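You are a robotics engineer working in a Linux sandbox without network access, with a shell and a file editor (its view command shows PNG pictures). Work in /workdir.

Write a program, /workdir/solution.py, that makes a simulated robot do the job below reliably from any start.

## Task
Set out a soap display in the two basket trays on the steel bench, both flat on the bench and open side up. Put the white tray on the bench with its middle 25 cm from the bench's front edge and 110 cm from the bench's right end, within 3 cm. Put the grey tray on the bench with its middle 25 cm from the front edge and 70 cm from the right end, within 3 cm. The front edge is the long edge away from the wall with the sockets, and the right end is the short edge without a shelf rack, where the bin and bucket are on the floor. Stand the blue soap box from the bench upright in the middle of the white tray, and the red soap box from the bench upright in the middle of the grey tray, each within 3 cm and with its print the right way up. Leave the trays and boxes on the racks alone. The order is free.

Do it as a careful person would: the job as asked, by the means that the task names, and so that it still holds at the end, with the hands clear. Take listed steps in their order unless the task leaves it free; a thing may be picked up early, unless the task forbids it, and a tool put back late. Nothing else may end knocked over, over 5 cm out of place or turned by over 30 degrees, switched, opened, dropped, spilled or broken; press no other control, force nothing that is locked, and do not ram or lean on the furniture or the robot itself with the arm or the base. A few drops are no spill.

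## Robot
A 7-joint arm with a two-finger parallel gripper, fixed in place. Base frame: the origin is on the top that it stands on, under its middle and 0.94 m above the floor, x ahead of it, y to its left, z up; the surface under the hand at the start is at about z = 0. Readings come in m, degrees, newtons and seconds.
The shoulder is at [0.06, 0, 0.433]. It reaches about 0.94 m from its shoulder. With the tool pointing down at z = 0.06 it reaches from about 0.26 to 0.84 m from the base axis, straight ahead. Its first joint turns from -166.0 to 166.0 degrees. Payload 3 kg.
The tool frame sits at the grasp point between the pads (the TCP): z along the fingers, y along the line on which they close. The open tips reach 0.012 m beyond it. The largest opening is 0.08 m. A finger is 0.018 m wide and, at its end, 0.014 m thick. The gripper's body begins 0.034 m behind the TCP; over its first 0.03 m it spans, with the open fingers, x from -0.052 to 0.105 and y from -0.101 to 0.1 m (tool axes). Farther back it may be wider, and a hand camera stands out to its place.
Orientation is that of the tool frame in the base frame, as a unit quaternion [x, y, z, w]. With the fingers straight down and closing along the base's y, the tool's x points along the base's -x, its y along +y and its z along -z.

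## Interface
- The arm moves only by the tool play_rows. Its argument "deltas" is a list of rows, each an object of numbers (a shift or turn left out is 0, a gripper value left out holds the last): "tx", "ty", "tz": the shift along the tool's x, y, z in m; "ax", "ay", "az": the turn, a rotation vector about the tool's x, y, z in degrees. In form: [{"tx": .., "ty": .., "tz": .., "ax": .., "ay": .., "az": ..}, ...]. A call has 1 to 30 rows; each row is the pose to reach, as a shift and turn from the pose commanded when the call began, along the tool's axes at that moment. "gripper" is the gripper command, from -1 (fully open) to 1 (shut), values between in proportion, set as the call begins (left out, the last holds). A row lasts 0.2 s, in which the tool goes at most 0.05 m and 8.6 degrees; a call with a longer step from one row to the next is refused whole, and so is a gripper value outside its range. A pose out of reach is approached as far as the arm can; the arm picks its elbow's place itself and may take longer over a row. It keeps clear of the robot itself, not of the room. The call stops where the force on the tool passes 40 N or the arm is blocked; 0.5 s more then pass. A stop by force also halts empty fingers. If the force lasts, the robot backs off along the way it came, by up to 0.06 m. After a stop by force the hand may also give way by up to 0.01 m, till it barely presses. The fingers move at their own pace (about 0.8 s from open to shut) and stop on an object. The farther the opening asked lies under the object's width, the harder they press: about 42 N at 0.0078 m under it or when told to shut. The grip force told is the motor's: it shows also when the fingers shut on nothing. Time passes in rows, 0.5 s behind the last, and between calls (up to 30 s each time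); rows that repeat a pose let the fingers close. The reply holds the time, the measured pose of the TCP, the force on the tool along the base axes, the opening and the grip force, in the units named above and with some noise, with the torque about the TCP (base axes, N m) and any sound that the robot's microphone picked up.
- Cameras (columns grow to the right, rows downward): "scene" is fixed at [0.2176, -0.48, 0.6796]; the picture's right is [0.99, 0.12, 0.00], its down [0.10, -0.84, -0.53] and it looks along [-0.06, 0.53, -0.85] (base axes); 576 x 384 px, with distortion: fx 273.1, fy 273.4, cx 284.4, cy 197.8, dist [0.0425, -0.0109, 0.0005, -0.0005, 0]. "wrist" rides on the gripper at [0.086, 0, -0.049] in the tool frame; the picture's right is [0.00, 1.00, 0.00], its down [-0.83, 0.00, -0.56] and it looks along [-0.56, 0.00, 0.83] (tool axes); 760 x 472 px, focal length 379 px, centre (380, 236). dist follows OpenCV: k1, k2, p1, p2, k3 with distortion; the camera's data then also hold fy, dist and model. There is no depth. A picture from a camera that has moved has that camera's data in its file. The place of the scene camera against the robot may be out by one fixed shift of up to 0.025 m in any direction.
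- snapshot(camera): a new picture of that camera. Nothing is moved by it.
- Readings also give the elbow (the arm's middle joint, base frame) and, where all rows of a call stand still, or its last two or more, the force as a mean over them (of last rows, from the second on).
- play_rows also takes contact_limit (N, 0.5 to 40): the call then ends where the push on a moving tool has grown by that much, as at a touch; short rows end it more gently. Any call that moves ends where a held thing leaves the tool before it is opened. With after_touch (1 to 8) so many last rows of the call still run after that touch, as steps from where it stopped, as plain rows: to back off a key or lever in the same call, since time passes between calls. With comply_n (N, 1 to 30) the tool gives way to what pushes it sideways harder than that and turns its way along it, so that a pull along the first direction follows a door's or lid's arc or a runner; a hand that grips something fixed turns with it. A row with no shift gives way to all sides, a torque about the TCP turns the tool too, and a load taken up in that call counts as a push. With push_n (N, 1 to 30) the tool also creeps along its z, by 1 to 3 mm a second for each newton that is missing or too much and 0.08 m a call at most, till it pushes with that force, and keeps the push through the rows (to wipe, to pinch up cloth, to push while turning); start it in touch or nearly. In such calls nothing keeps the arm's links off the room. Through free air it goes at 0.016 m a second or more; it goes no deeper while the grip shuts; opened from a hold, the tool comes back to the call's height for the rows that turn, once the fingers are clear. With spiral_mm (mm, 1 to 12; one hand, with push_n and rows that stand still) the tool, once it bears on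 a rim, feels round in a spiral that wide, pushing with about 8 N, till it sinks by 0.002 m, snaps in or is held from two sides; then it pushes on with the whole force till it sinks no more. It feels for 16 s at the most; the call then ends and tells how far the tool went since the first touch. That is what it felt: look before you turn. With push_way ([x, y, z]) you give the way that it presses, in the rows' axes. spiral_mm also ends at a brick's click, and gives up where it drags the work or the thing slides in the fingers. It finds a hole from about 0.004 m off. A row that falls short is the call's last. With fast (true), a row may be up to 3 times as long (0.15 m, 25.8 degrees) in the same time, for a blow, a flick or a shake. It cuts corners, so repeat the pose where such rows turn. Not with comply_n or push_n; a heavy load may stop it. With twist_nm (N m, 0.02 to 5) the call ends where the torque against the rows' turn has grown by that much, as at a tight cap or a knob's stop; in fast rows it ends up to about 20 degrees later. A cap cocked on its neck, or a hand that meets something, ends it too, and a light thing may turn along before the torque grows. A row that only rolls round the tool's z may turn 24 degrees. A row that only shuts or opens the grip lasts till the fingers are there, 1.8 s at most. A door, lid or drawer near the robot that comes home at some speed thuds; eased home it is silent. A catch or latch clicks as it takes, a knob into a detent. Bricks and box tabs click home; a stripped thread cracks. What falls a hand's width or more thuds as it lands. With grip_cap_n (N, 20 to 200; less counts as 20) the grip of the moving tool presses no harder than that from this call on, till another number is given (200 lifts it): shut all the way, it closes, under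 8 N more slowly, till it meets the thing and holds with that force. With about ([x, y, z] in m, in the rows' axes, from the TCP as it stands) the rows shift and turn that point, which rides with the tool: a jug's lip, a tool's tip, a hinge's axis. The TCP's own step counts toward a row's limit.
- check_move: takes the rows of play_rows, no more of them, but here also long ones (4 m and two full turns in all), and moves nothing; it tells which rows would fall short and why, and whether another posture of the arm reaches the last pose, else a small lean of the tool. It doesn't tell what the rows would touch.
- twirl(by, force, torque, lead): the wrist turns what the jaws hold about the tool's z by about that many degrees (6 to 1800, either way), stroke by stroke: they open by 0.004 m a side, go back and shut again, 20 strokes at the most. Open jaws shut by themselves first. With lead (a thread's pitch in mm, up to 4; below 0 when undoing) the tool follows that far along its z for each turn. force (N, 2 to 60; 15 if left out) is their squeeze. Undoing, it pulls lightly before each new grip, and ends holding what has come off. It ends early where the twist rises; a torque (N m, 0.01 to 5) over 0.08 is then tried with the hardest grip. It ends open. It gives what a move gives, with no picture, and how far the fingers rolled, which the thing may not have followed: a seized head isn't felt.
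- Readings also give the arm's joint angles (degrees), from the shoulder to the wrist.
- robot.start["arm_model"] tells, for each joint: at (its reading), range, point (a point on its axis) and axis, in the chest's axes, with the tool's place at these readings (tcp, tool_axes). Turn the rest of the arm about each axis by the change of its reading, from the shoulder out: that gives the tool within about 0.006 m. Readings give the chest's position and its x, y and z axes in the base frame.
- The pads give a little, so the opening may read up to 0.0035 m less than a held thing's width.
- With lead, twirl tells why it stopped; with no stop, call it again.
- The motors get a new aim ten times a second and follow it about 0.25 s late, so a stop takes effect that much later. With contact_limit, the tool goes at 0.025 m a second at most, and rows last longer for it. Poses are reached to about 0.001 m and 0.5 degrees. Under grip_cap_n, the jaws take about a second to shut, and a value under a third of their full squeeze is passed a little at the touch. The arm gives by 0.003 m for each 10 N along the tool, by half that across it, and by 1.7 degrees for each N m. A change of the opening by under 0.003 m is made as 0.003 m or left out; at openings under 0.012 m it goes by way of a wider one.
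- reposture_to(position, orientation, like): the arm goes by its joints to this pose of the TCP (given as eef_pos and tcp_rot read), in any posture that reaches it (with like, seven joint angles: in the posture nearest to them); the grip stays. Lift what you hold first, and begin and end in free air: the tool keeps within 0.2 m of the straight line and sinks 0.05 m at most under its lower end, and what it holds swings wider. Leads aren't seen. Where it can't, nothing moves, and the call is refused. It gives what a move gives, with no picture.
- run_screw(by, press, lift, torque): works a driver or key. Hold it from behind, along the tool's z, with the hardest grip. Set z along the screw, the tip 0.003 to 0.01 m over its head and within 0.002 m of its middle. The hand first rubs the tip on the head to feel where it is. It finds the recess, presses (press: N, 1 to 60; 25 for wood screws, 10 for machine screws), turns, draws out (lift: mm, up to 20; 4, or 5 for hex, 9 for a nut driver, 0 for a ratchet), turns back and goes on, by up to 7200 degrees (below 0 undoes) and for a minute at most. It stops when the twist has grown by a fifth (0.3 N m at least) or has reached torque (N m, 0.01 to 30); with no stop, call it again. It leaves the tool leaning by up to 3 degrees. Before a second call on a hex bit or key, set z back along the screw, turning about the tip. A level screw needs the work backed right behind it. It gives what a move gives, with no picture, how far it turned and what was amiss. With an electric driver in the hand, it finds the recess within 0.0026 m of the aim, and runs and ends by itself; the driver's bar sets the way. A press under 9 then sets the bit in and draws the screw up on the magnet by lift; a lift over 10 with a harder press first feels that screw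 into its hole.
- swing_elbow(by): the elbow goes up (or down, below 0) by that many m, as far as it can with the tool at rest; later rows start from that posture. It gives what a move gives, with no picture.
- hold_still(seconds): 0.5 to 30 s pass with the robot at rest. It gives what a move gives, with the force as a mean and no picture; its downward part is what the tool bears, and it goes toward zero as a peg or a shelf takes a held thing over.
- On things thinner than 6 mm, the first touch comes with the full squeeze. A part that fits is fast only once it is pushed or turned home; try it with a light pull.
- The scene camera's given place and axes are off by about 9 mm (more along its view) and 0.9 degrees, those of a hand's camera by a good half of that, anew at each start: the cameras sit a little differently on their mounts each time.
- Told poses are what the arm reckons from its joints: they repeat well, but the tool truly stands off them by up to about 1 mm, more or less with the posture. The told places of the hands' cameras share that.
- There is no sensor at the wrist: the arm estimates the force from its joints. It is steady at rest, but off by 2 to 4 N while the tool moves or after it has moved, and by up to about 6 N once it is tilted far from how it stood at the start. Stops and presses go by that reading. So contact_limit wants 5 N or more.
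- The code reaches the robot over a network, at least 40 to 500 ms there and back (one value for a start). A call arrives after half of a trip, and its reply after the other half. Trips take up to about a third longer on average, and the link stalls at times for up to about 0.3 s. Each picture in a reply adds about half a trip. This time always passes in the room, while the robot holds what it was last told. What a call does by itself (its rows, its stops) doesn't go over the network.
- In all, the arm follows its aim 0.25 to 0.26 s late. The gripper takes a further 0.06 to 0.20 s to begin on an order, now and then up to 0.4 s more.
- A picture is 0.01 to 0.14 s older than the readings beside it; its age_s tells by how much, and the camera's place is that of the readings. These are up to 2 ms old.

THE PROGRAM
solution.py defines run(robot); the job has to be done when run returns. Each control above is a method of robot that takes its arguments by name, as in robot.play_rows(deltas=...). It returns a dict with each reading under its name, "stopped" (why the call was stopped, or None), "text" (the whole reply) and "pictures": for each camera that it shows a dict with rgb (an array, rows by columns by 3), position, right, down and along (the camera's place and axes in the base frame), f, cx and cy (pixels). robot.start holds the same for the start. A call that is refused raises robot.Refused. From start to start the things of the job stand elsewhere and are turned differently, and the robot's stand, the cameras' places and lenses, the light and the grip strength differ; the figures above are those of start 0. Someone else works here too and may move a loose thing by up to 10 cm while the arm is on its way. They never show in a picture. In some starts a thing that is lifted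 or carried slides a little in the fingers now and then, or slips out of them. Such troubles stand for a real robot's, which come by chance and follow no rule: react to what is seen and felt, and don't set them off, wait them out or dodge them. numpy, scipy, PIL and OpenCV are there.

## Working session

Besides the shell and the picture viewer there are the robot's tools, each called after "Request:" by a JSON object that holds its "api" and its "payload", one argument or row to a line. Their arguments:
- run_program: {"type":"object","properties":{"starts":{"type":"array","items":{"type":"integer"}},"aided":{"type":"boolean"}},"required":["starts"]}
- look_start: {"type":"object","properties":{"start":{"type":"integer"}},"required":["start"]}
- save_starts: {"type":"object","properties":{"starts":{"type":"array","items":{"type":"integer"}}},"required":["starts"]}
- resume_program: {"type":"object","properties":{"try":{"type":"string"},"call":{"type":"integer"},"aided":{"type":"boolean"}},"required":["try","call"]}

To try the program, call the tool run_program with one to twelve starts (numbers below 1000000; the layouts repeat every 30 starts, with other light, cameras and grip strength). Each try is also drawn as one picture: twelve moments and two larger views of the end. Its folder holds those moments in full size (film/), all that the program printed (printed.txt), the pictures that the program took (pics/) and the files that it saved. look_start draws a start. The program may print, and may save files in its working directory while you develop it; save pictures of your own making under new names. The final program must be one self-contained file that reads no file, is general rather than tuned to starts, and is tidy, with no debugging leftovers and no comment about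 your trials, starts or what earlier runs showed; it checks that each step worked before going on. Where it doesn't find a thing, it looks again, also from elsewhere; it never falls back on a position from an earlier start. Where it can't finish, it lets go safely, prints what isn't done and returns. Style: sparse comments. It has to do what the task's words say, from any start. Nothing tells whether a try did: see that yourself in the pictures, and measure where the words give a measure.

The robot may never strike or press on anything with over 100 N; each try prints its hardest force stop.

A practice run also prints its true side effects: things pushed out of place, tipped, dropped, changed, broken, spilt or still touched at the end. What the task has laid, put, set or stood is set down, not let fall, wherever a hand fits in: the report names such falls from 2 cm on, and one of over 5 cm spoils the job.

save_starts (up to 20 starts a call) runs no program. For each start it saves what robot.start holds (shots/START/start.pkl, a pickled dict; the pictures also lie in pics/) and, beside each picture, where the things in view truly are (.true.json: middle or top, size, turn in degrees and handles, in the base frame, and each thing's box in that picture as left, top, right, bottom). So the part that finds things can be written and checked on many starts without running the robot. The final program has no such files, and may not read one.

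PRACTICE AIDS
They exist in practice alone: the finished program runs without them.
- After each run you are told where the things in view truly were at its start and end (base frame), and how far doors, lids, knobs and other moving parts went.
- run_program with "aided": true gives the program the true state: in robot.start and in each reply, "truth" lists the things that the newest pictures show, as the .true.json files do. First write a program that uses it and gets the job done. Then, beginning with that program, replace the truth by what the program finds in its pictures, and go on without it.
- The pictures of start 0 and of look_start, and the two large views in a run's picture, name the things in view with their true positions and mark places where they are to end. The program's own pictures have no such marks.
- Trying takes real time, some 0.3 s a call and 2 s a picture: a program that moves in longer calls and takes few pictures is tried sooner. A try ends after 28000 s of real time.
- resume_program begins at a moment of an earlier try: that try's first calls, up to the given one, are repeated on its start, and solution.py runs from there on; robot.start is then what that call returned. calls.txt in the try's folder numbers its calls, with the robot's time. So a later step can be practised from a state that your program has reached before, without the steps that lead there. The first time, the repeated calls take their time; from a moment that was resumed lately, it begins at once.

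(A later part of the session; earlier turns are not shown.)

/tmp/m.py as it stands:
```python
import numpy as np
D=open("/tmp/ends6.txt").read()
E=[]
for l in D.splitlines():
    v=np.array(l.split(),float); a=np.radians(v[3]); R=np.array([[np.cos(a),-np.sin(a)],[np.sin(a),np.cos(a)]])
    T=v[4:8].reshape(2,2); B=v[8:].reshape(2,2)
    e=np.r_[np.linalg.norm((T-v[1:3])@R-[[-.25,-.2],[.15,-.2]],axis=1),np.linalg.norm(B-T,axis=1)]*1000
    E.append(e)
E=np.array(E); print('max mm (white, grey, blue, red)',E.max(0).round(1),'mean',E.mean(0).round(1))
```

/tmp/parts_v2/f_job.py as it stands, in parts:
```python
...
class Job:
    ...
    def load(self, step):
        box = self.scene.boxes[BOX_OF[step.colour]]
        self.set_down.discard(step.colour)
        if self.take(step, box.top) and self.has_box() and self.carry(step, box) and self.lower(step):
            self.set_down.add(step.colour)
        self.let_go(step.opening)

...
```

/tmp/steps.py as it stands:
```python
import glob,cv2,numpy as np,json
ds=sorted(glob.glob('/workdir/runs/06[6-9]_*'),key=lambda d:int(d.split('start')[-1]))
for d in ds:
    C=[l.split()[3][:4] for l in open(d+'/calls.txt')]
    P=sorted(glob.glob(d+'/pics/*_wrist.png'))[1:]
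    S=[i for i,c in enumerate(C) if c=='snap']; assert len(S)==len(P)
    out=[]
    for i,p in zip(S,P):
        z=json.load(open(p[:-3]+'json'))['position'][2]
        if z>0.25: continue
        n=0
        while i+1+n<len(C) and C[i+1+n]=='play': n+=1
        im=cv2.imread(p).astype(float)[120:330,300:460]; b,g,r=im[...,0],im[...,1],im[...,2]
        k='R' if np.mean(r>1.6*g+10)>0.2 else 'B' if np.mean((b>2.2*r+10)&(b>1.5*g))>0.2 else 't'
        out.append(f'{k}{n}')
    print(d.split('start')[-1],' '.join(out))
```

Request:
{"api": "run_program", "payload": {
  "starts": [42310,42341,42372,42403,42434,42465,42496,42527,42558,42589]
}}

```text
start 42310: the program ran to its end; ended at 278 s after 132 calls; force stops 0; side effects: none; picture: runs/068_start42310/film.png
truly, at the start (base frame, m): basket tray middle [0.371, -0.114, 0.038], turned -35.0 degrees; stocking bench top top [0.707, -0.25, 0.0], turned -45.0 degrees; basket tray middle [0.762, -0.461, 0.038], turned -55.0 degrees; soap box middle [0.273, -0.394, 0.038], turned -45.0 degrees; tray top [0.371, -0.114, 0.003], turned -35.0 degrees; soap box middle [0.49, -0.599, 0.038], turned -45.0 degrees; grey tray top [0.762, -0.461, 0.003], turned -55.0 degrees
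truly, at the end (base frame, m): basket tray middle [0.387, -0.21, 0.038], turned -43.0 degrees; stocking bench top top [0.707, -0.25, 0.0], turned -45.0 degrees; basket tray middle [0.675, -0.497, 0.038], turned -44.0 degrees; soap box middle [0.388, -0.212, 0.041], turned -43.0 degrees; soap box middle [0.675, -0.492, 0.041], turned -44.0 degrees
truly, parts that move: price checker switch turns from 8 (shut) to -8 (open) degrees: 8 at the start, 8 to 8 on the way, 8 at the end; print key slides from 0 (shut) to 3 (open) mm: -0 at the start, -0 to -0 on the way, -0 at the end; printer switch turns from 8 (shut) to -8 (open) degrees: 8 at the start, 8 to 8 on the way, 8 at the end
Done: both trays are in place, each with its box upright in the middle.

start 42341: the program ran to its end; ended at 279 s after 132 calls; force stops 0; side effects: none; picture: runs/068_start42341/film.png
truly, at the start (base frame, m): basket tray middle [0.333, 0.297, 0.038], turned 10.0 degrees; stocking bench top top [0.677, 0.323, 0.0], turned 0.0 degrees; basket tray middle [0.87, 0.25, 0.038], turned -10.0 degrees; soap box middle [0.524, -0.023, 0.038], turned 0.0 degrees; tray top [0.333, 0.297, 0.003], turned 10.0 degrees; soap box middle [0.734, -0.069, 0.038], turned 0.0 degrees; grey tray top [0.87, 0.25, 0.003], turned -10.0 degrees
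truly, at the end (base frame, m): basket tray middle [0.418, 0.123, 0.038], turned 1.0 degrees; stocking bench top top [0.677, 0.323, 0.0], turned 0.0 degrees; basket tray middle [0.823, 0.123, 0.038], turned 1.0 degrees; soap box middle [0.418, 0.123, 0.041], turned 1.0 degrees; tray top [0.418, 0.123, 0.003], turned 1.0 degrees; soap box middle [0.823, 0.124, 0.041], turned 1.0 degrees; grey tray top [0.823, 0.123, 0.003], turned 1.0 degrees
truly, parts that move: top drawer unit drawer slides from 0 (shut) to 465 (open) mm: 0 at the start, 0 to 0 on the way, 0 at the end; second drawer unit drawer slides from 0 (shut) to 465 (open) mm: 0 at the start, 0 to 0 on the way, 0 at the end; price checker switch turns from 8 (shut) to -8 (open) degrees: 8 at the start, 8 to 8 on the way, 8 at the end; printer lid turns from 0 (shut) to 100 (open) degrees: -0 at the start, -0 to -0 on the way, -0 at the end; kitchen scale tare button slides from 0 (shut) to 2 (open) mm: -0 at the start, -0 to -0 on the way, -0 at the end
Done: both trays are in place, each with its box upright in the middle.

start 42372: the program ran to its end; ended at 325 s after 147 calls; force stops 0; side effects: none; picture: runs/068_start42372/film.png
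truly, at the start (base frame, m): basket tray middle [0.78, 0.475, 0.038], turned -125.0 degrees; stocking bench top top [0.669, 0.212, 0.0], turned -135.0 degrees; basket tray middle [0.444, 0.122, 0.038], turned -145.0 degrees; soap box middle [0.494, 0.579, 0.038], turned -135.0 degrees; tray top [0.78, 0.475, 0.003], turned -125.0 degrees; soap box middle [0.326, 0.405, 0.038], turned -135.0 degrees; grey tray top [0.444, 0.122, 0.003], turned -145.0 degrees; print key middle [0.702, -0.108, 0.081], slid to -0.0 (shut 0.0, open 0.003); printer switch middle [0.656, -0.154, 0.08], turned to 8.0 degrees (shut 8.0, open -8.0); label printer middle [0.702, -0.15, 0.038], turned -135.0 degrees; printer lid middle [0.752, -0.2, 0.082], turned to -0.0 degrees (shut 0.0, open 100.0); price checker switch middle [0.829, 0.059, 0.06], turned to 8.0 degrees (shut 8.0, open -8.0); rubber stamp middle [0.47, -0.307, 0.039], turned -125.0 degrees; price checker plug middle [0.923, -0.16, 0.11], turned -135.0 degrees; label printer plug middle [0.697, -0.386, 0.11], turned -135.0 degrees; label printer cord middle [0.714, -0.343, 0.019]
truly, at the end (base frame, m): basket tray middle [0.705, 0.526, 0.038], turned -137.0 degrees; stocking bench top top [0.669, 0.212, 0.0], turned -135.0 degrees; basket tray middle [0.422, 0.248, 0.038], turned -136.0 degrees; soap box middle [0.704, 0.526, 0.041], turned -137.0 degrees; soap box middle [0.421, 0.247, 0.041], turned -136.0 degrees
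truly, parts that move: print key slides from 0 (shut) to 3 (open) mm: -0 at the start, -0 to -0 on the way, -0 at the end; printer switch turns from 8 (shut) to -8 (open) degrees: 8 at the start, 8 to 8 on the way, 8 at the end; printer lid turns from 0 (shut) to 100 (open) degrees: -0 at the start, -0 to -0 on the way, -0 at the end; price checker switch turns from 8 (shut) to -8 (open) degrees: 8 at the start, 8 to 8 on the way, 8 at the end; top drawer unit drawer slides from 0 (shut) to 465 (open) mm: 0 at the start, 0 to 0 on the way, 0 at the end
Done: both trays are in place, each with its box upright in the middle.

start 42403: the program ran to its end; ended at 276 s after 121 calls; force stops 0; side effects: none; picture: runs/068_start42403/film.png
truly, at the start (base frame, m): basket tray middle [0.423, 0.209, 0.038], turned 10.0 degrees; stocking bench top top [0.677, 0.323, 0.0], turned 0.0 degrees; basket tray middle [0.899, 0.165, 0.038], turned -10.0 degrees; soap box middle [0.449, -0.088, 0.038], turned 0.0 degrees; tray top [0.423, 0.209, 0.003], turned 10.0 degrees; soap box middle [0.763, -0.057, 0.038], turned 0.0 degrees; grey tray top [0.899, 0.165, 0.003], turned -10.0 degrees
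truly, at the end (base frame, m): basket tray middle [0.42, 0.122, 0.038], turned 1.0 degrees; stocking bench top top [0.677, 0.323, 0.0], turned 0.0 degrees; basket tray middle [0.823, 0.124, 0.038], turned 0.0 degrees; soap box middle [0.42, 0.121, 0.041], turned 1.0 degrees; tray top [0.42, 0.122, 0.003], turned 1.0 degrees; soap box middle [0.822, 0.124, 0.041], turned 0.0 degrees; grey tray top [0.823, 0.124, 0.003], turned 0.0 degrees
truly, parts that move: top drawer unit drawer slides from 0 (shut) to 465 (open) mm: 0 at the start, 0 to 0 on the way, 0 at the end
Done: both trays are in place, each with its box upright in the middle.

start 42434: the program ran to its end; ended at 239 s after 121 calls; force stops 0; side effects: none; picture: runs/068_start42434/film.png
truly, at the start (base frame, m): basket tray middle [0.344, 0.125, 0.038], turned 10.0 degrees; stocking bench top top [0.677, 0.223, 0.0], turned 0.0 degrees; basket tray middle [0.879, 0.177, 0.038], turned -10.0 degrees; soap box middle [0.545, -0.132, 0.038], turned 0.0 degrees; tray top [0.344, 0.125, 0.003], turned 10.0 degrees; soap box middle [0.812, -0.195, 0.038], turned 0.0 degrees; grey tray top [0.879, 0.177, 0.003], turned -10.0 degrees; price checker middle [0.535, 0.495, 0.095], turned 0.0 degrees; price checker switch middle [0.672, 0.445, 0.06], turned to 8.0 degrees (shut 8.0, open -8.0); kitchen scale middle [0.175, 0.545, 0.009], turned 0.0 degrees
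truly, at the end (base frame, m): basket tray middle [0.419, 0.023, 0.038], turned 1.0 degrees; stocking bench top top [0.677, 0.223, 0.0], turned 0.0 degrees; basket tray middle [0.825, 0.024, 0.038], turned 0.0 degrees; soap box middle [0.421, 0.022, 0.041], turned 2.0 degrees; soap box middle [0.823, 0.026, 0.041], turned 1.0 degrees; grey tray top [0.825, 0.024, 0.003], turned 0.0 degrees
truly, parts that move: price checker switch turns from 8 (shut) to -8 (open) degrees: 8 at the start, 8 to 8 on the way, 8 at the end; top drawer unit drawer slides from 0 (shut) to 465 (open) mm: 0 at the start, 0 to 0 on the way, 0 at the end; second drawer unit drawer slides from 0 (shut) to 465 (open) mm: 0 at the start, 0 to 0 on the way, 0 at the end; print key slides from 0 (shut) to 3 (open) mm: -0 at the start, -0 to -0 on the way, -0 at the end; printer switch turns from 8 (shut) to -8 (open) degrees: 8 at the start, 8 to 8 on the way, 8 at the end; printer lid turns from 0 (shut) to 100 (open) degrees: -0 at the start, -0 to -0 on the way, -0 at the end
Done: both trays are in place, each with its box upright in the middle.

start 42465: the program ran to its end; ended at 234 s after 121 calls; force stops 0; side effects: none; picture: runs/068_start42465/film.png
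truly, at the start (base frame, m): basket tray middle [0.363, 0.173, 0.038], turned 10.0 degrees; stocking bench top top [0.677, 0.223, 0.0], turned 0.0 degrees; basket tray middle [0.892, 0.13, 0.038], turned -10.0 degrees; soap box middle [0.534, -0.104, 0.038], turned 0.0 degrees; tray top [0.363, 0.173, 0.003], turned 10.0 degrees; soap box middle [0.784, -0.158, 0.038], turned 0.0 degrees; grey tray top [0.892, 0.13, 0.003], turned -10.0 degrees; price checker middle [0.535, 0.495, 0.095], turned 0.0 degrees; price checker switch middle [0.672, 0.445, 0.06], turned to 8.0 degrees (shut 8.0, open -8.0)
truly, at the end (base frame, m): basket tray middle [0.419, 0.023, 0.038], turned 1.0 degrees; stocking bench top top [0.677, 0.223, 0.0], turned 0.0 degrees; basket tray middle [0.822, 0.024, 0.038], turned 0.0 degrees; soap box middle [0.42, 0.021, 0.041], turned 2.0 degrees; tray top [0.419, 0.023, 0.003], turned 1.0 degrees; soap box middle [0.821, 0.022, 0.041], turned 0.0 degrees; grey tray top [0.822, 0.024, 0.003], turned 0.0 degrees
truly, parts that move: price checker switch turns from 8 (shut) to -8 (open) degrees: 8 at the start, 8 to 8 on the way, 8 at the end; top drawer unit drawer slides from 0 (shut) to 465 (open) mm: 0 at the start, 0 to 0 on the way, 0 at the end; second drawer unit drawer slides from 0 (shut) to 465 (open) mm: 0 at the start, 0 to 0 on the way, 0 at the end; print key slides from 0 (shut) to 3 (open) mm: -0 at the start, -0 to -0 on the way, -0 at the end; printer switch turns from 8 (shut) to -8 (open) degrees: 8 at the start, 8 to 8 on the way, 8 at the end
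Done: both trays are in place, each with its box upright in the middle.

start 42496: the program ran to its end; ended at 245 s after 121 calls; force stops 0; side effects: none; picture: runs/068_start42496/film.png
truly, at the start (base frame, m): basket tray middle [0.374, 0.233, 0.038], turned 10.0 degrees; stocking bench top top [0.627, 0.273, 0.0], turned 0.0 degrees; basket tray middle [0.857, 0.088, 0.038], turned -10.0 degrees; soap box middle [0.446, -0.038, 0.038], turned 0.0 degrees; tray top [0.374, 0.233, 0.003], turned 10.0 degrees; soap box middle [0.673, -0.133, 0.038], turned 0.0 degrees; grey tray top [0.857, 0.088, 0.003], turned -10.0 degrees
truly, at the end (base frame, m): basket tray middle [0.369, 0.074, 0.038], turned 0.0 degrees; stocking bench top top [0.627, 0.273, 0.0], turned 0.0 degrees; basket tray middle [0.775, 0.075, 0.038], turned -1.0 degrees; soap box middle [0.37, 0.073, 0.041], turned 0.0 degrees; soap box middle [0.774, 0.076, 0.041], turned -1.0 degrees
truly, parts that move: kitchen scale tare button slides from 0 (shut) to 2 (open) mm: -0 at the start, -0 to -0 on the way, -0 at the end
Done: both trays are in place, each with its box upright in the middle.

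start 42527: the program ran to its end; ended at 223 s after 121 calls; force stops 0; side effects: none; picture: runs/068_start42527/film.png
truly, at the start (base frame, m): basket tray middle [0.781, 0.444, 0.038], turned -125.0 degrees; stocking bench top top [0.634, 0.248, 0.0], turned -135.0 degrees; basket tray middle [0.452, 0.129, 0.038], turned -145.0 degrees; soap box middle [0.558, 0.572, 0.038], turned -135.0 degrees; tray top [0.781, 0.444, 0.003], turned -125.0 degrees; soap box middle [0.274, 0.493, 0.038], turned -135.0 degrees; grey tray top [0.452, 0.129, 0.003], turned -145.0 degrees; print key middle [0.667, -0.073, 0.081], slid to -0.0 (shut 0.0, open 0.003); printer switch middle [0.621, -0.119, 0.08], turned to 8.0 degrees (shut 8.0, open -8.0); price checker switch middle [0.794, 0.094, 0.06], turned to 8.0 degrees (shut 8.0, open -8.0); label printer middle [0.666, -0.115, 0.038], turned -135.0 degrees; printer lid middle [0.716, -0.165, 0.082], turned to -0.0 degrees (shut 0.0, open 100.0); price checker plug middle [0.888, -0.124, 0.11], turned -135.0 degrees; price checker middle [0.926, 0.156, 0.095], turned -135.0 degrees; rubber stamp middle [0.435, -0.272, 0.039], turned -125.0 degrees; price checker cord middle [0.903, -0.064, 0.017]
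truly, at the end (base frame, m): basket tray middle [0.668, 0.561, 0.038], turned -137.0 degrees; stocking bench top top [0.634, 0.248, 0.0], turned -135.0 degrees; basket tray middle [0.384, 0.281, 0.038], turned -136.0 degrees; soap box middle [0.666, 0.56, 0.041], turned -137.0 degrees; soap box middle [0.384, 0.28, 0.041], turned -136.0 degrees
truly, parts that move: print key slides from 0 (shut) to 3 (open) mm: -0 at the start, -0 to -0 on the way, -0 at the end; printer switch turns from 8 (shut) to -8 (open) degrees: 8 at the start, 8 to 8 on the way, 8 at the end; price checker switch turns from 8 (shut) to -8 (open) degrees: 8 at the start, 8 to 8 on the way, 8 at the end; printer lid turns from 0 (shut) to 100 (open) degrees: -0 at the start, -0 to -0 on the way, -0 at the end
Done: both trays are in place, each with its box upright in the middle.

start 42558: the program ran to its end; ended at 307 s after 132 calls; force stops 0; side effects: none; picture: runs/068_start42558/film.png
truly, at the start (base frame, m): basket tray middle [0.39, -0.092, 0.038], turned -35.0 degrees; stocking bench top top [0.707, -0.25, 0.0], turned -45.0 degrees; basket tray middle [0.769, -0.437, 0.038], turned -55.0 degrees; soap box middle [0.333, -0.357, 0.038], turned -45.0 degrees; tray top [0.39, -0.092, 0.003], turned -35.0 degrees; soap box middle [0.434, -0.566, 0.038], turned -45.0 degrees; grey tray top [0.769, -0.437, 0.003], turned -55.0 degrees
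truly, at the end (base frame, m): basket tray middle [0.381, -0.208, 0.038], turned -44.0 degrees; stocking bench top top [0.707, -0.25, 0.0], turned -45.0 degrees; basket tray middle [0.667, -0.491, 0.038], turned -45.0 degrees; soap box middle [0.38, -0.209, 0.041], turned -43.0 degrees; soap box middle [0.666, -0.49, 0.041], turned -43.0 degrees
truly, parts that move: price checker switch turns from 8 (shut) to -8 (open) degrees: 8 at the start, 8 to 8 on the way, 8 at the end
Done: both trays are in place, each with its box upright in the middle.

start 42589: the program ran to its end; ended at 451 s after 202 calls; force stops 0; side effects: none; picture: runs/068_start42589/film.png
truly, at the start (base frame, m): basket tray middle [0.365, 0.074, 0.038], turned 10.0 degrees; basket tray middle [0.857, 0.124, 0.038], turned -10.0 degrees; soap box middle [0.491, -0.156, 0.038], turned 0.0 degrees; tray top [0.365, 0.074, 0.003], turned 10.0 degrees; soap box middle [0.661, -0.209, 0.038], turned 0.0 degrees; grey tray top [0.857, 0.124, 0.003], turned -10.0 degrees
truly, at the end (base frame, m): basket tray middle [0.371, -0.025, 0.038], turned 1.0 degrees; stocking bench top top [0.627, 0.173, 0.0], turned 0.0 degrees; basket tray middle [0.777, -0.025, 0.038], turned -1.0 degrees; soap box middle [0.375, -0.026, 0.041], turned 1.0 degrees; tray top [0.371, -0.025, 0.003], turned 1.0 degrees; soap box middle [0.775, -0.02, 0.041], turned -1.0 degrees; grey tray top [0.777, -0.025, 0.003], turned -1.0 degrees
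truly, parts that move: top drawer unit drawer slides from 0 (shut) to 465 (open) mm: 0 at the start, 0 to 0 on the way, 0 at the end; price checker switch turns from 8 (shut) to -8 (open) degrees: 8 at the start, 8 to 8 on the way, 8 at the end; second drawer unit drawer slides from 0 (shut) to 465 (open) mm: 0 at the start, 0 to 0 on the way, 0 at the end; printer switch turns from 8 (shut) to -8 (open) degrees: 8 at the start, 8 to 8 on the way, 8 at the end; printer lid turns from 0 (shut) to 100 (open) degrees: -0 at the start, -0 to -0 on the way, -0 at the end; print key slides from 0 (shut) to 3 (open) mm: -0 at the start, -0 to -0 on the way, -0 at the end
Done: both trays are in place, each with its box upright in the middle.
```

```bash
cd /workdir; cat >> /tmp/ends6.txt <<'E'
42310 .707 -.25 -45 .387 -.21 .675 -.497 .388 -.212 .675 -.492
42341 .677 .323 0 .418 .123 .823 .123 .418 .123 .823 .124
42372 .669 .212 -135 .705 .526 .422 .248 .704 .526 .421 .247
42403 .677 .323 0 .42 .122 .823 .124 .42 .121 .822 .124
42434 .677 .223 0 .419 .023 .825 .024 .421 .022 .823 .026
42465 .677 .223 0 .419 .023 .822 .024 .42 .021 .821 .022
42496 .627 .273 0 .369 .074 .775 .075 .37 .073 .774 .076
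42527 .634 .248 -135 .668 .561 .384 .281 .666 .56 .384 .28
42558 .707 -.25 -45 .381 -.208 .667 -.491 .38 -.209 .666 -.49
42589 .627 .173 0 .371 -.025 .777 -.025 .375 -.026 .775 -.02
E
python3 /tmp/m.py; python3 /tmp/steps.py | tail -10; cat runs/068_start42589/printed.txt
```

```text
max mm (white, grey, blue, red) [10.2  8.   4.1  5.4] mean [5.7 3.2 2.2 2.3]
42310 B8 t7 R1 R8 t7 t7
42341 t1 B8 t7 R8 t7 t7
42372 R1 R8 t7 B8 t7 t7
42403 B8 t7 R8 t7 t7
42434 B8 t7 R8 t7 t7
42465 B8 t7 R8 t7 t7
42496 B8 t7 R8 t7 t7
42527 R8 t7 B8 t7 t7
42558 B8 t7 t1 R8 t7 t7
42589 B8 t7 R1 R6 t7 R9 t7 t7
Done: both trays are in place, each with its box upright in the middle.
```

View /workdir/runs/068_start42589/film.png

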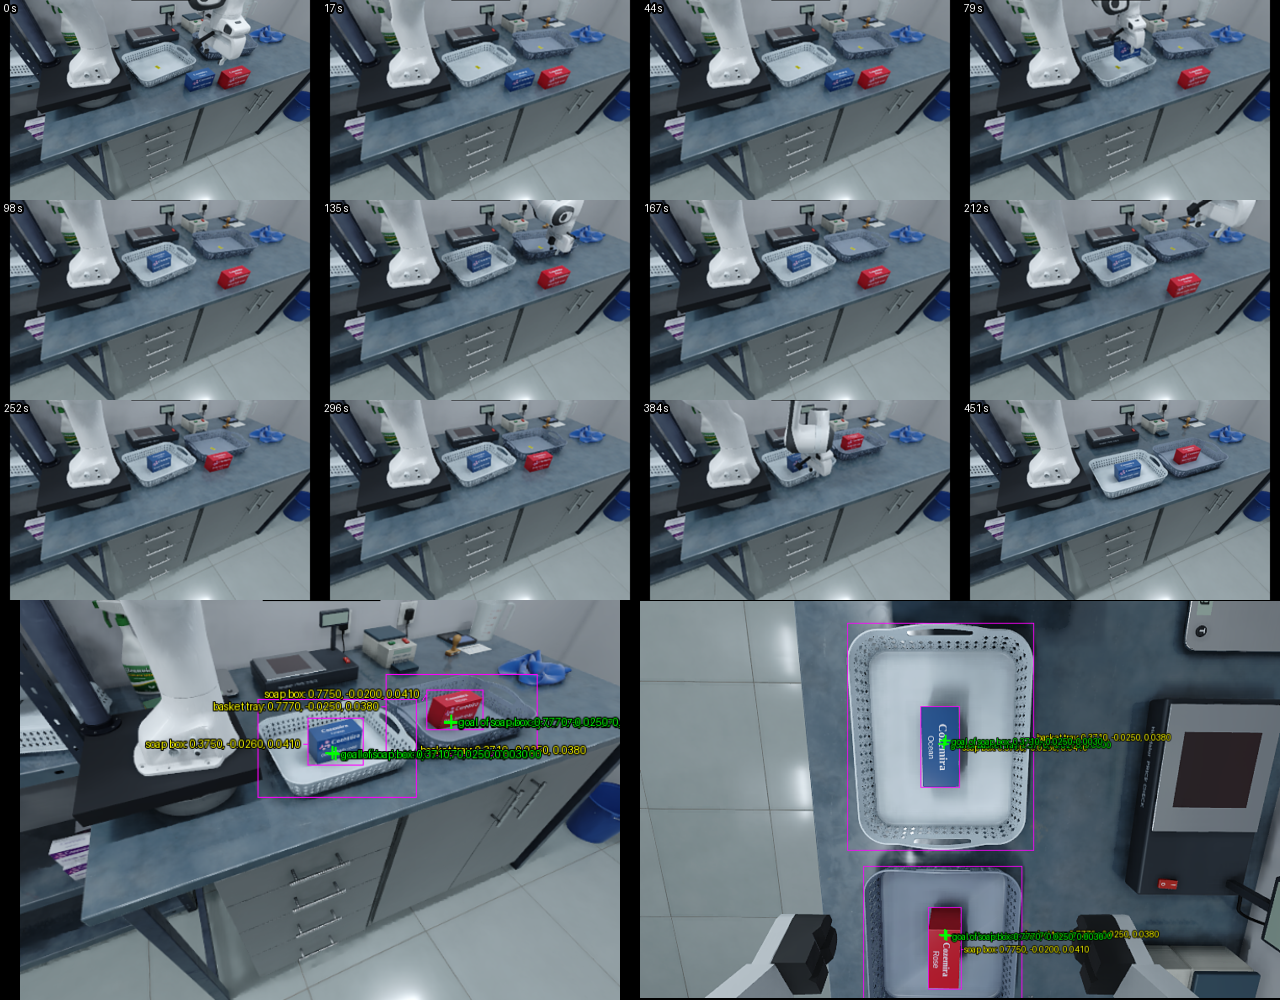

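Request:
{"api": "run_program", "payload": {
  "starts": [42620,42651,42682,42713,42744,42775,42806,42837,42868,42899]
}}

```text
start 42620: the program ran to its end; ended at 254 s after 115 calls; force stops 0; side effects: none; picture: runs/069_start42620/film.png
truly, at the start (base frame, m): basket tray middle [0.363, 0.204, 0.038], turned 10.0 degrees; stocking bench top top [0.577, 0.323, 0.0], turned 0.0 degrees; basket tray middle [0.81, 0.182, 0.038], turned -10.0 degrees; soap box middle [0.421, -0.027, 0.038], turned 0.0 degrees; tray top [0.363, 0.204, 0.003], turned 10.0 degrees; soap box middle [0.669, -0.049, 0.038], turned 0.0 degrees; grey tray top [0.81, 0.182, 0.003], turned -10.0 degrees
truly, at the end (base frame, m): basket tray middle [0.336, 0.122, 0.038], turned 0.0 degrees; stocking bench top top [0.577, 0.323, 0.0], turned 0.0 degrees; basket tray middle [0.732, 0.122, 0.038], turned -1.0 degrees; soap box middle [0.338, 0.12, 0.041], turned 0.0 degrees; tray top [0.336, 0.122, 0.003], turned 0.0 degrees; soap box middle [0.73, 0.123, 0.041], turned -2.0 degrees; grey tray top [0.732, 0.122, 0.003], turned -1.0 degrees
truly, parts that move: top drawer unit drawer slides from 0 (shut) to 465 (open) mm: 0 at the start, 0 to 0 on the way, 0 at the end; price checker switch turns from 8 (shut) to -8 (open) degrees: 8 at the start, 8 to 8 on the way, 8 at the end; second drawer unit drawer slides from 0 (shut) to 465 (open) mm: 0 at the start, 0 to 0 on the way, 0 at the end
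Done: both trays are in place, each with its box upright in the middle.

start 42651: the program ran to its end; ended at 261 s after 137 calls; force stops 0; side effects: none; picture: runs/069_start42651/film.png
truly, at the start (base frame, m): basket tray middle [0.353, 0.223, 0.038], turned 10.0 degrees; stocking bench top top [0.627, 0.273, 0.0], turned 0.0 degrees; basket tray middle [0.861, 0.113, 0.038], turned -10.0 degrees; soap box middle [0.496, -0.115, 0.038], turned 0.0 degrees; tray top [0.353, 0.223, 0.003], turned 10.0 degrees; soap box middle [0.707, -0.116, 0.038], turned 0.0 degrees; grey tray top [0.861, 0.113, 0.003], turned -10.0 degrees
truly, at the end (base frame, m): basket tray middle [0.372, 0.073, 0.038], turned 1.0 degrees; stocking bench top top [0.627, 0.273, 0.0], turned 0.0 degrees; basket tray middle [0.779, 0.073, 0.038], turned -1.0 degrees; soap box middle [0.374, 0.07, 0.041], turned 1.0 degrees; tray top [0.372, 0.073, 0.003], turned 1.0 degrees; soap box middle [0.779, 0.074, 0.041], turned -1.0 degrees; grey tray top [0.779, 0.073, 0.003], turned -1.0 degrees
truly, parts that move: top drawer unit drawer slides from 0 (shut) to 465 (open) mm: 0 at the start, 0 to 0 on the way, 0 at the end; price checker switch turns from 8 (shut) to -8 (open) degrees: 8 at the start, 8 to 8 on the way, 8 at the end; second drawer unit drawer slides from 0 (shut) to 465 (open) mm: 0 at the start, 0 to 0 on the way, 0 at the end
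Done: both trays are in place, each with its box upright in the middle.

start 42682: the program ran to its end; ended at 297 s after 155 calls; force stops 0; side effects: none; picture: runs/069_start42682/film.png
truly, at the start (base frame, m): basket tray middle [0.367, 0.231, 0.038], turned 10.0 degrees; stocking bench top top [0.677, 0.323, 0.0], turned 0.0 degrees; basket tray middle [0.848, 0.247, 0.038], turned -10.0 degrees; soap box middle [0.41, -0.012, 0.038], turned 0.0 degrees; tray top [0.367, 0.231, 0.003], turned 10.0 degrees; soap box middle [0.731, -0.098, 0.038], turned 0.0 degrees; grey tray top [0.848, 0.247, 0.003], turned -10.0 degrees; price checker middle [0.535, 0.595, 0.095], turned 0.0 degrees
truly, at the end (base frame, m): basket tray middle [0.42, 0.122, 0.038], turned 1.0 degrees; stocking bench top top [0.677, 0.323, 0.0], turned 0.0 degrees; basket tray middle [0.822, 0.123, 0.038], turned 0.0 degrees; soap box middle [0.419, 0.122, 0.041], turned 0.0 degrees; tray top [0.42, 0.122, 0.003], turned 1.0 degrees; soap box middle [0.819, 0.122, 0.041], turned 0.0 degrees; grey tray top [0.822, 0.123, 0.003], turned 0.0 degrees
truly, parts that move: top drawer unit drawer slides from 0 (shut) to 465 (open) mm: 0 at the start, 0 to 0 on the way, 0 at the end; second drawer unit drawer slides from 0 (shut) to 465 (open) mm: 0 at the start, 0 to 0 on the way, 0 at the end; price checker switch turns from 8 (shut) to -8 (open) degrees: 8 at the start, 8 to 8 on the way, 8 at the end; printer lid turns from 0 (shut) to 100 (open) degrees: -0 at the start, -0 to -0 on the way, -0 at the end
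Done: both trays are in place, each with its box upright in the middle.

start 42713: the program ran to its end; ended at 265 s after 132 calls; force stops 0; side effects: none; picture: runs/069_start42713/film.png
truly, at the start (base frame, m): basket tray middle [0.379, 0.261, 0.038], turned 10.0 degrees; stocking bench top top [0.677, 0.323, 0.0], turned 0.0 degrees; basket tray middle [0.855, 0.272, 0.038], turned -10.0 degrees; soap box middle [0.456, -0.032, 0.038], turned 0.0 degrees; tray top [0.379, 0.261, 0.003], turned 10.0 degrees; soap box middle [0.726, -0.065, 0.038], turned 0.0 degrees; grey tray top [0.855, 0.272, 0.003], turned -10.0 degrees
truly, at the end (base frame, m): basket tray middle [0.418, 0.124, 0.038], turned 1.0 degrees; stocking bench top top [0.677, 0.323, 0.0], turned 0.0 degrees; basket tray middle [0.822, 0.124, 0.038], turned 0.0 degrees; soap box middle [0.42, 0.124, 0.041], turned 1.0 degrees; soap box middle [0.82, 0.124, 0.041], turned 0.0 degrees
truly, parts that move: kitchen scale tare button slides from 0 (shut) to 2 (open) mm: -0 at the start, -0 to -0 on the way, -0 at the end; price checker switch turns from 8 (shut) to -8 (open) degrees: 8 at the start, 8 to 8 on the way, 8 at the end; print key slides from 0 (shut) to 3 (open) mm: -0 at the start, -0 to -0 on the way, -0 at the end
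Done: both trays are in place, each with its box upright in the middle.

start 42744: the program ran to its end; ended at 234 s after 121 calls; force stops 0; side effects: none; picture: runs/069_start42744/film.png
truly, at the start (base frame, m): basket tray middle [0.404, -0.748, 0.038], turned 145.0 degrees; stocking bench top top [0.212, -0.669, 0.0], turned 135.0 degrees; basket tray middle [0.086, -0.469, 0.038], turned 125.0 degrees; soap box middle [0.557, -0.574, 0.038], turned 135.0 degrees; tray top [0.404, -0.748, 0.003], turned 145.0 degrees; soap box middle [0.351, -0.308, 0.038], turned 135.0 degrees; grey tray top [0.086, -0.469, 0.003], turned 125.0 degrees
truly, at the end (base frame, m): basket tray middle [0.528, -0.707, 0.038], turned 134.0 degrees; stocking bench top top [0.212, -0.669, 0.0], turned 135.0 degrees; basket tray middle [0.243, -0.422, 0.038], turned 134.0 degrees; soap box middle [0.529, -0.705, 0.041], turned 134.0 degrees; tray top [0.528, -0.707, 0.003], turned 134.0 degrees; soap box middle [0.243, -0.422, 0.041], turned 134.0 degrees
truly, parts that move: print key slides from 0 (shut) to 3 (open) mm: -0 at the start, -0 to -0 on the way, -0 at the end; printer switch turns from 8 (shut) to -8 (open) degrees: 8 at the start, 8 to 8 on the way, 8 at the end; price checker switch turns from 8 (shut) to -8 (open) degrees: 8 at the start, 8 to 8 on the way, 8 at the end; printer lid turns from 0 (shut) to 100 (open) degrees: -0 at the start, -0 to -0 on the way, -0 at the end
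Done: both trays are in place, each with its box upright in the middle.

start 42775: the program ran to its end; ended at 234 s after 121 calls; force stops 0; side effects: none; picture: runs/069_start42775/film.png
truly, at the start (base frame, m): basket tray middle [0.338, 0.159, 0.038], turned 10.0 degrees; stocking bench top top [0.677, 0.323, 0.0], turned 0.0 degrees; basket tray middle [0.858, 0.265, 0.038], turned -10.0 degrees; soap box middle [0.444, -0.062, 0.038], turned 0.0 degrees; tray top [0.338, 0.159, 0.003], turned 10.0 degrees; soap box middle [0.776, -0.101, 0.038], turned 0.0 degrees; grey tray top [0.858, 0.265, 0.003], turned -10.0 degrees; kitchen scale tare button middle [0.23, 0.559, 0.019], slid to -0.0 (shut 0.0, open 0.002); kitchen scale middle [0.175, 0.645, 0.009], turned 0.0 degrees; price checker middle [0.535, 0.595, 0.095], turned 0.0 degrees; sponge middle [0.01, 0.54, 0.016]
truly, at the end (base frame, m): basket tray middle [0.417, 0.124, 0.038], turned 2.0 degrees; stocking bench top top [0.677, 0.323, 0.0], turned 0.0 degrees; basket tray middle [0.825, 0.124, 0.038], turned 0.0 degrees; soap box middle [0.419, 0.125, 0.041], turned 2.0 degrees; tray top [0.417, 0.124, 0.003], turned 2.0 degrees; soap box middle [0.824, 0.125, 0.041], turned 0.0 degrees; grey tray top [0.825, 0.124, 0.003], turned 0.0 degrees
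truly, parts that move: kitchen scale tare button slides from 0 (shut) to 2 (open) mm: -0 at the start, -0 to -0 on the way, -0 at the end; top drawer unit drawer slides from 0 (shut) to 465 (open) mm: 0 at the start, 0 to 0 on the way, 0 at the end; second drawer unit drawer slides from 0 (shut) to 465 (open) mm: 0 at the start, 0 to 0 on the way, 0 at the end; price checker switch turns from 8 (shut) to -8 (open) degrees: 8 at the start, 8 to 8 on the way, 8 at the end; printer switch turns from 8 (shut) to -8 (open) degrees: 8 at the start, 8 to 8 on the way, 8 at the end
Done: both trays are in place, each with its box upright in the middle.

start 42806: the program ran to its end; ended at 276 s after 121 calls; force stops 0; side effects: none; picture: runs/069_start42806/film.png
truly, at the start (base frame, m): basket tray middle [0.353, 0.161, 0.038], turned 10.0 degrees; stocking bench top top [0.677, 0.223, 0.0], turned 0.0 degrees; basket tray middle [0.892, 0.134, 0.038], turned -10.0 degrees; soap box middle [0.476, -0.072, 0.038], turned 0.0 degrees; tray top [0.353, 0.161, 0.003], turned 10.0 degrees; soap box middle [0.769, -0.161, 0.038], turned 0.0 degrees; grey tray top [0.892, 0.134, 0.003], turned -10.0 degrees; price checker middle [0.535, 0.495, 0.095], turned 0.0 degrees; price checker switch middle [0.672, 0.445, 0.06], turned to 8.0 degrees (shut 8.0, open -8.0); kitchen scale middle [0.175, 0.545, 0.009], turned 0.0 degrees
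truly, at the end (base frame, m): basket tray middle [0.415, 0.024, 0.038], turned 1.0 degrees; stocking bench top top [0.677, 0.223, 0.0], turned 0.0 degrees; basket tray middle [0.818, 0.023, 0.038], turned 0.0 degrees; soap box middle [0.415, 0.022, 0.041], turned 1.0 degrees; tray top [0.415, 0.024, 0.003], turned 1.0 degrees; soap box middle [0.817, 0.022, 0.041], turned 0.0 degrees; grey tray top [0.818, 0.023, 0.003], turned 0.0 degrees
truly, parts that move: price checker switch turns from 8 (shut) to -8 (open) degrees: 8 at the start, 8 to 8 on the way, 8 at the end; top drawer unit drawer slides from 0 (shut) to 465 (open) mm: 0 at the start, 0 to 0 on the way, 0 at the end; second drawer unit drawer slides from 0 (shut) to 465 (open) mm: 0 at the start, 0 to 0 on the way, 0 at the end; print key slides from 0 (shut) to 3 (open) mm: -0 at the start, -0 to -0 on the way, -0 at the end; printer switch turns from 8 (shut) to -8 (open) degrees: 8 at the start, 8 to 8 on the way, 8 at the end
Done: both trays are in place, each with its box upright in the middle.

start 42837: the program ran to its end; ended at 249 s after 121 calls; force stops 0; side effects: none; picture: runs/069_start42837/film.png
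truly, at the start (base frame, m): basket tray middle [0.345, 0.263, 0.038], turned 10.0 degrees; stocking bench top top [0.677, 0.323, 0.0], turned 0.0 degrees; basket tray middle [0.878, 0.206, 0.038], turned -10.0 degrees; soap box middle [0.546, -0.049, 0.038], turned 0.0 degrees; tray top [0.345, 0.263, 0.003], turned 10.0 degrees; soap box middle [0.761, -0.059, 0.038], turned 0.0 degrees; grey tray top [0.878, 0.206, 0.003], turned -10.0 degrees
truly, at the end (base frame, m): basket tray middle [0.418, 0.121, 0.038], turned 1.0 degrees; stocking bench top top [0.677, 0.323, 0.0], turned 0.0 degrees; basket tray middle [0.818, 0.123, 0.038], turned 1.0 degrees; soap box middle [0.418, 0.118, 0.041], turned 1.0 degrees; tray top [0.418, 0.121, 0.003], turned 1.0 degrees; soap box middle [0.817, 0.12, 0.041], turned 1.0 degrees; grey tray top [0.818, 0.123, 0.003], turned 1.0 degrees
truly, parts that move: top drawer unit drawer slides from 0 (shut) to 465 (open) mm: 0 at the start, 0 to 0 on the way, 0 at the end; second drawer unit drawer slides from 0 (shut) to 465 (open) mm: 0 at the start, 0 to 0 on the way, 0 at the end
Done: both trays are in place, each with its box upright in the middle.

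start 42868: the program ran to its end; ended at 253 s after 121 calls; force stops 0; side effects: none; picture: runs/069_start42868/film.png
truly, at the start (base frame, m): basket tray middle [0.394, 0.147, 0.038], turned 10.0 degrees; basket tray middle [0.858, 0.137, 0.038], turned -10.0 degrees; soap box middle [0.491, -0.136, 0.038], turned 0.0 degrees; tray top [0.394, 0.147, 0.003], turned 10.0 degrees; soap box middle [0.723, -0.11, 0.038], turned 0.0 degrees; grey tray top [0.858, 0.137, 0.003], turned -10.0 degrees
truly, at the end (base frame, m): basket tray middle [0.369, 0.075, 0.038], turned 0.0 degrees; stocking bench top top [0.627, 0.273, 0.0], turned 0.0 degrees; basket tray middle [0.775, 0.075, 0.038], turned 0.0 degrees; soap box middle [0.369, 0.075, 0.041], turned 1.0 degrees; tray top [0.369, 0.075, 0.003], turned 0.0 degrees; soap box middle [0.774, 0.075, 0.041], turned -1.0 degrees; grey tray top [0.775, 0.075, 0.003], turned 0.0 degrees
truly, parts that move: top drawer unit drawer slides from 0 (shut) to 465 (open) mm: 0 at the start, 0 to 0 on the way, 0 at the end; price checker switch turns from 8 (shut) to -8 (open) degrees: 8 at the start, 8 to 8 on the way, 8 at the end; second drawer unit drawer slides from 0 (shut) to 465 (open) mm: 0 at the start, 0 to 0 on the way, 0 at the end
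Done: both trays are in place, each with its box upright in the middle.

start 42899: the program ran to its end; ended at 230 s after 104 calls; force stops 0; side effects: none; picture: runs/069_start42899/film.png
truly, at the start (base frame, m): basket tray middle [0.373, 0.247, 0.038], turned 10.0 degrees; stocking bench top top [0.627, 0.273, 0.0], turned 0.0 degrees; basket tray middle [0.831, 0.168, 0.038], turned -10.0 degrees; soap box middle [0.439, -0.119, 0.038], turned 0.0 degrees; tray top [0.373, 0.247, 0.003], turned 10.0 degrees; soap box middle [0.666, -0.117, 0.038], turned 0.0 degrees; grey tray top [0.831, 0.168, 0.003], turned -10.0 degrees
truly, at the end (base frame, m): basket tray middle [0.373, 0.073, 0.038], turned 1.0 degrees; stocking bench top top [0.627, 0.273, 0.0], turned 0.0 degrees; basket tray middle [0.781, 0.074, 0.038], turned -1.0 degrees; soap box middle [0.375, 0.073, 0.041], turned 1.0 degrees; tray top [0.373, 0.073, 0.003], turned 1.0 degrees; soap box middle [0.778, 0.079, 0.041], turned 0.0 degrees; grey tray top [0.781, 0.074, 0.003], turned -1.0 degrees
truly, parts that move: top drawer unit drawer slides from 0 (shut) to 465 (open) mm: 0 at the start, 0 to 0 on the way, 0 at the end; price checker switch turns from 8 (shut) to -8 (open) degrees: 8 at the start, 8 to 8 on the way, 8 at the end; second drawer unit drawer slides from 0 (shut) to 465 (open) mm: 0 at the start, 0 to 0 on the way, 0 at the end
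Done: both trays are in place, each with its box upright in the middle.
```

```bash
cd /workdir; cat >> /tmp/ends6.txt <<'E'
42620 .577 .323 0 .336 .122 .732 .122 .338 .12 .73 .123
42651 .627 .273 0 .372 .073 .779 .073 .374 .07 .779 .074
42682 .677 .323 0 .42 .122 .822 .123 .419 .122 .819 .122
42713 .677 .323 0 .418 .124 .822 .124 .42 .124 .82 .124
42744 .212 -.669 135 .528 -.707 .243 -.422 .529 -.705 .243 -.422
42775 .677 .323 0 .417 .124 .825 .124 .419 .125 .824 .125
42806 .677 .223 0 .415 .024 .818 .023 .415 .022 .817 .022
42837 .677 .323 0 .418 .121 .818 .123 .418 .118 .817 .12
42868 .627 .273 0 .369 .075 .775 .075 .369 .075 .774 .075
42899 .627 .273 0 .373 .073 .781 .074 .375 .073 .778 .079
E
wc -l /tmp/ends6.txt; python3 /tmp/m.py; python3 /tmp/steps.py > /tmp/st.txt; tail -10 /tmp/st.txt; echo; grep -E '[RB][2-79]|[RB]1[0-9]' /tmp/st.txt
cmp solution.py /tmp/final_v6.py && echo same; grep -nE "open\(|pickle|truth|aided|import " solution.py; python3 -m pyflakes solution.py 2>&1 | head
python3 - <<'E'
import cv2,glob,numpy as np
ds=sorted(glob.glob('runs/06[6-9]_*'))
print(len(ds))
I=[]
for d in ds:
    f=cv2.imread(d+'/film.png'); I.append(cv2.resize(f[400:600,960:1280],None,fx=1,fy=1)[0:200,10:310])
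I.append(I[0]*0)
cv2.imwrite('view/m2.png',np.vstack([np.hstack(I[i:i+5]) for i in range(0,40,5)]))
E
```

```text
39 /tmp/ends6.txt
max mm (white, grey, blue, red) [12.   9.   4.1  5.8] mean [6.2 3.6 2.2 2.2]
42620 B8 R1 R8 t7 t7
42651 B8 t7 R6 R8 t7 t7
42682 B6 B8 t7 R9 R7 t7 t7
42713 t1 B8 t7 R8 t7 t7
42744 R8 B6 B8 t7 t7
42775 B8 t7 R8 t7 t7
42806 B8 t7 R8 t7 t7
42837 B8 t7 R8 t7 t7
42868 B8 t7 R8 t7 t7
42899 B8 R8 t7 t7

42000 B8 t7 R6 R8 t7 t7
42124 B8 t7 R6 R8 t7 t7
42155 B6 B8 t7 R8 t8 t7
42248 B6 B8 t7 R8 t7 t7
42279 B6 B8 t7 R8 t7 t7
42589 B8 t7 R1 R6 t7 R9 t7 t7
42651 B8 t7 R6 R8 t7 t7
42682 B6 B8 t7 R9 R7 t7 t7
42744 R8 B6 B8 t7 t7
same
2:import itertools
3:from dataclasses import dataclass, replace
4:from functools import partial
6:import cv2
7:import numpy as np
8:from scipy.optimize import least_squares
9:from scipy.spatial.transform import Rotation
python3.13: No module named pyflakes
39
```

View /workdir/view/m2.png

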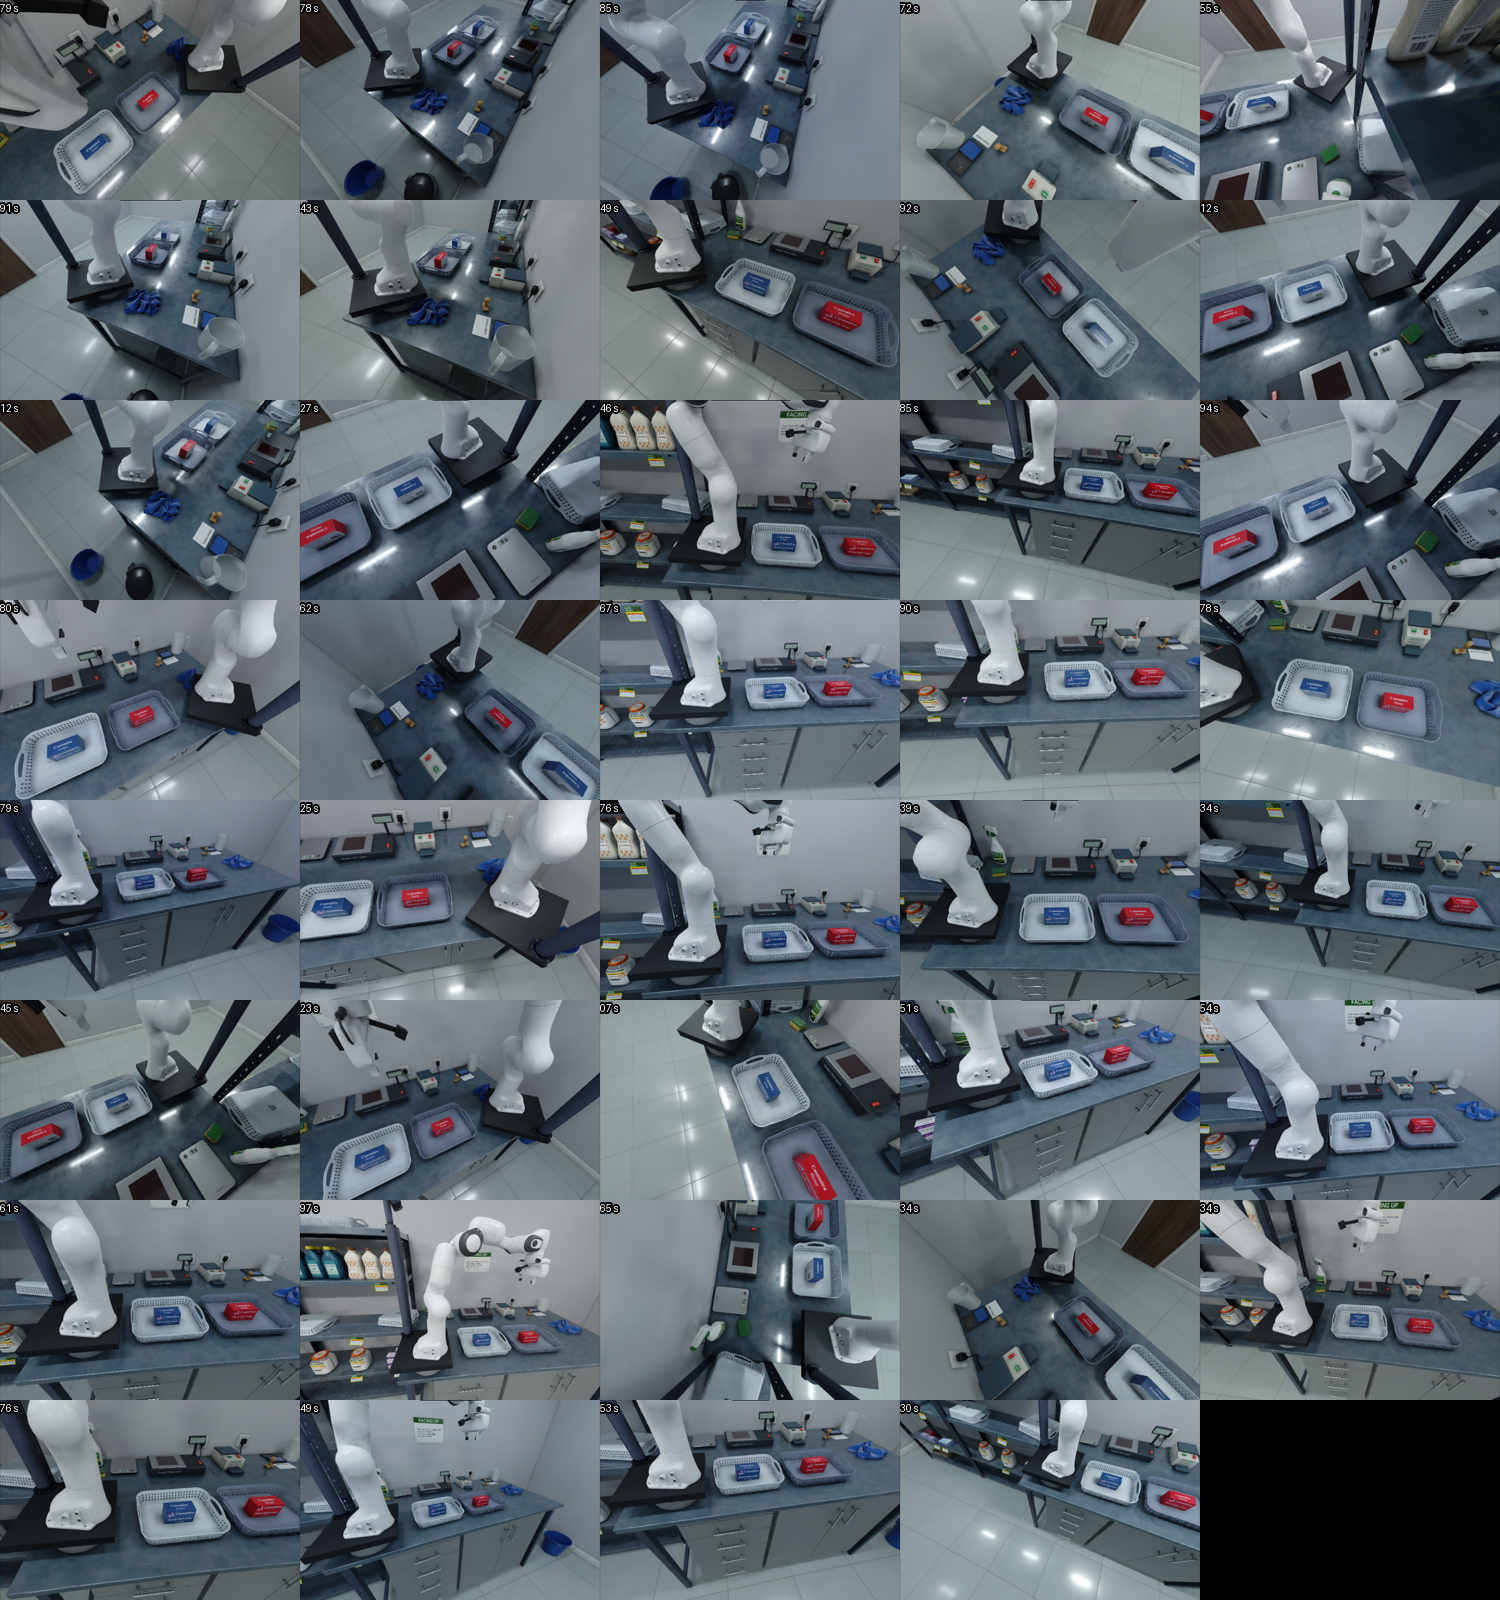

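```bash
cd /workdir; python3 - <<'E'
import cv2,glob,numpy as np
I=[]
for s in (42000,42124,42155,42248,42279,42589,42651,42682,42744):
    d=glob.glob(f'runs/06[6-9]_start{s}')[0]
    f=cv2.imread(d+'/film.png'); im=cv2.resize(f[600:1000,640:1280],None,fx=.8,fy=.8); cv2.putText(im,str(s),(5,20),0,.7,(0,255,255),2); I.append(im)
cv2.imwrite('view/m3.png',np.vstack([np.hstack(I[i:i+3]) for i in range(0,9,3)]))
# first look after each early-ended carry
import json
J=[]
for s in (42000,42124,42155,42248,42279,42589,42651,42682,42744):
    d=glob.glob(f'runs/06[6-9]_start{s}')[0]
    L=open(d+'/calls.txt').read().splitlines(); C=[l.split()[3][:4] for l in L]
    P=sorted(glob.glob(d+'/pics/*_wrist.png'))[1:]; S=[i for i,c in enumerate(C) if c=='snap']
    for k,(i,p) in enumerate(zip(S,P)):
        if json.load(open(p[:-3]+'json'))['position'][2]>0.25: continue
        n=0
        while i+1+n<len(C) and C[i+1+n]=='play': n+=1
        if n==6:
            if s==42000: print('\n'.join(l[:200] for l in L[i:i+8]))
            im=cv2.resize(cv2.imread(P[k+1]),None,fx=.66,fy=.66); cv2.putText(im,str(s),(5,20),0,.7,(0,255,255),2); J.append(im)
print(len(J))
cv2.imwrite('view/m4.png',np.vstack([np.hstack(J[i:i+3]) for i in range(0,9,3)]))
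E
```

```text
73 156.2 s snapshot
74 160.6 s play_rows
75 163.0 s play_rows
76 165.5 s play_rows
77 168.2 s play_rows
78 170.2 s play_rows
79 172.1 s play_rows
80 173.8 s reposture_to
9
```

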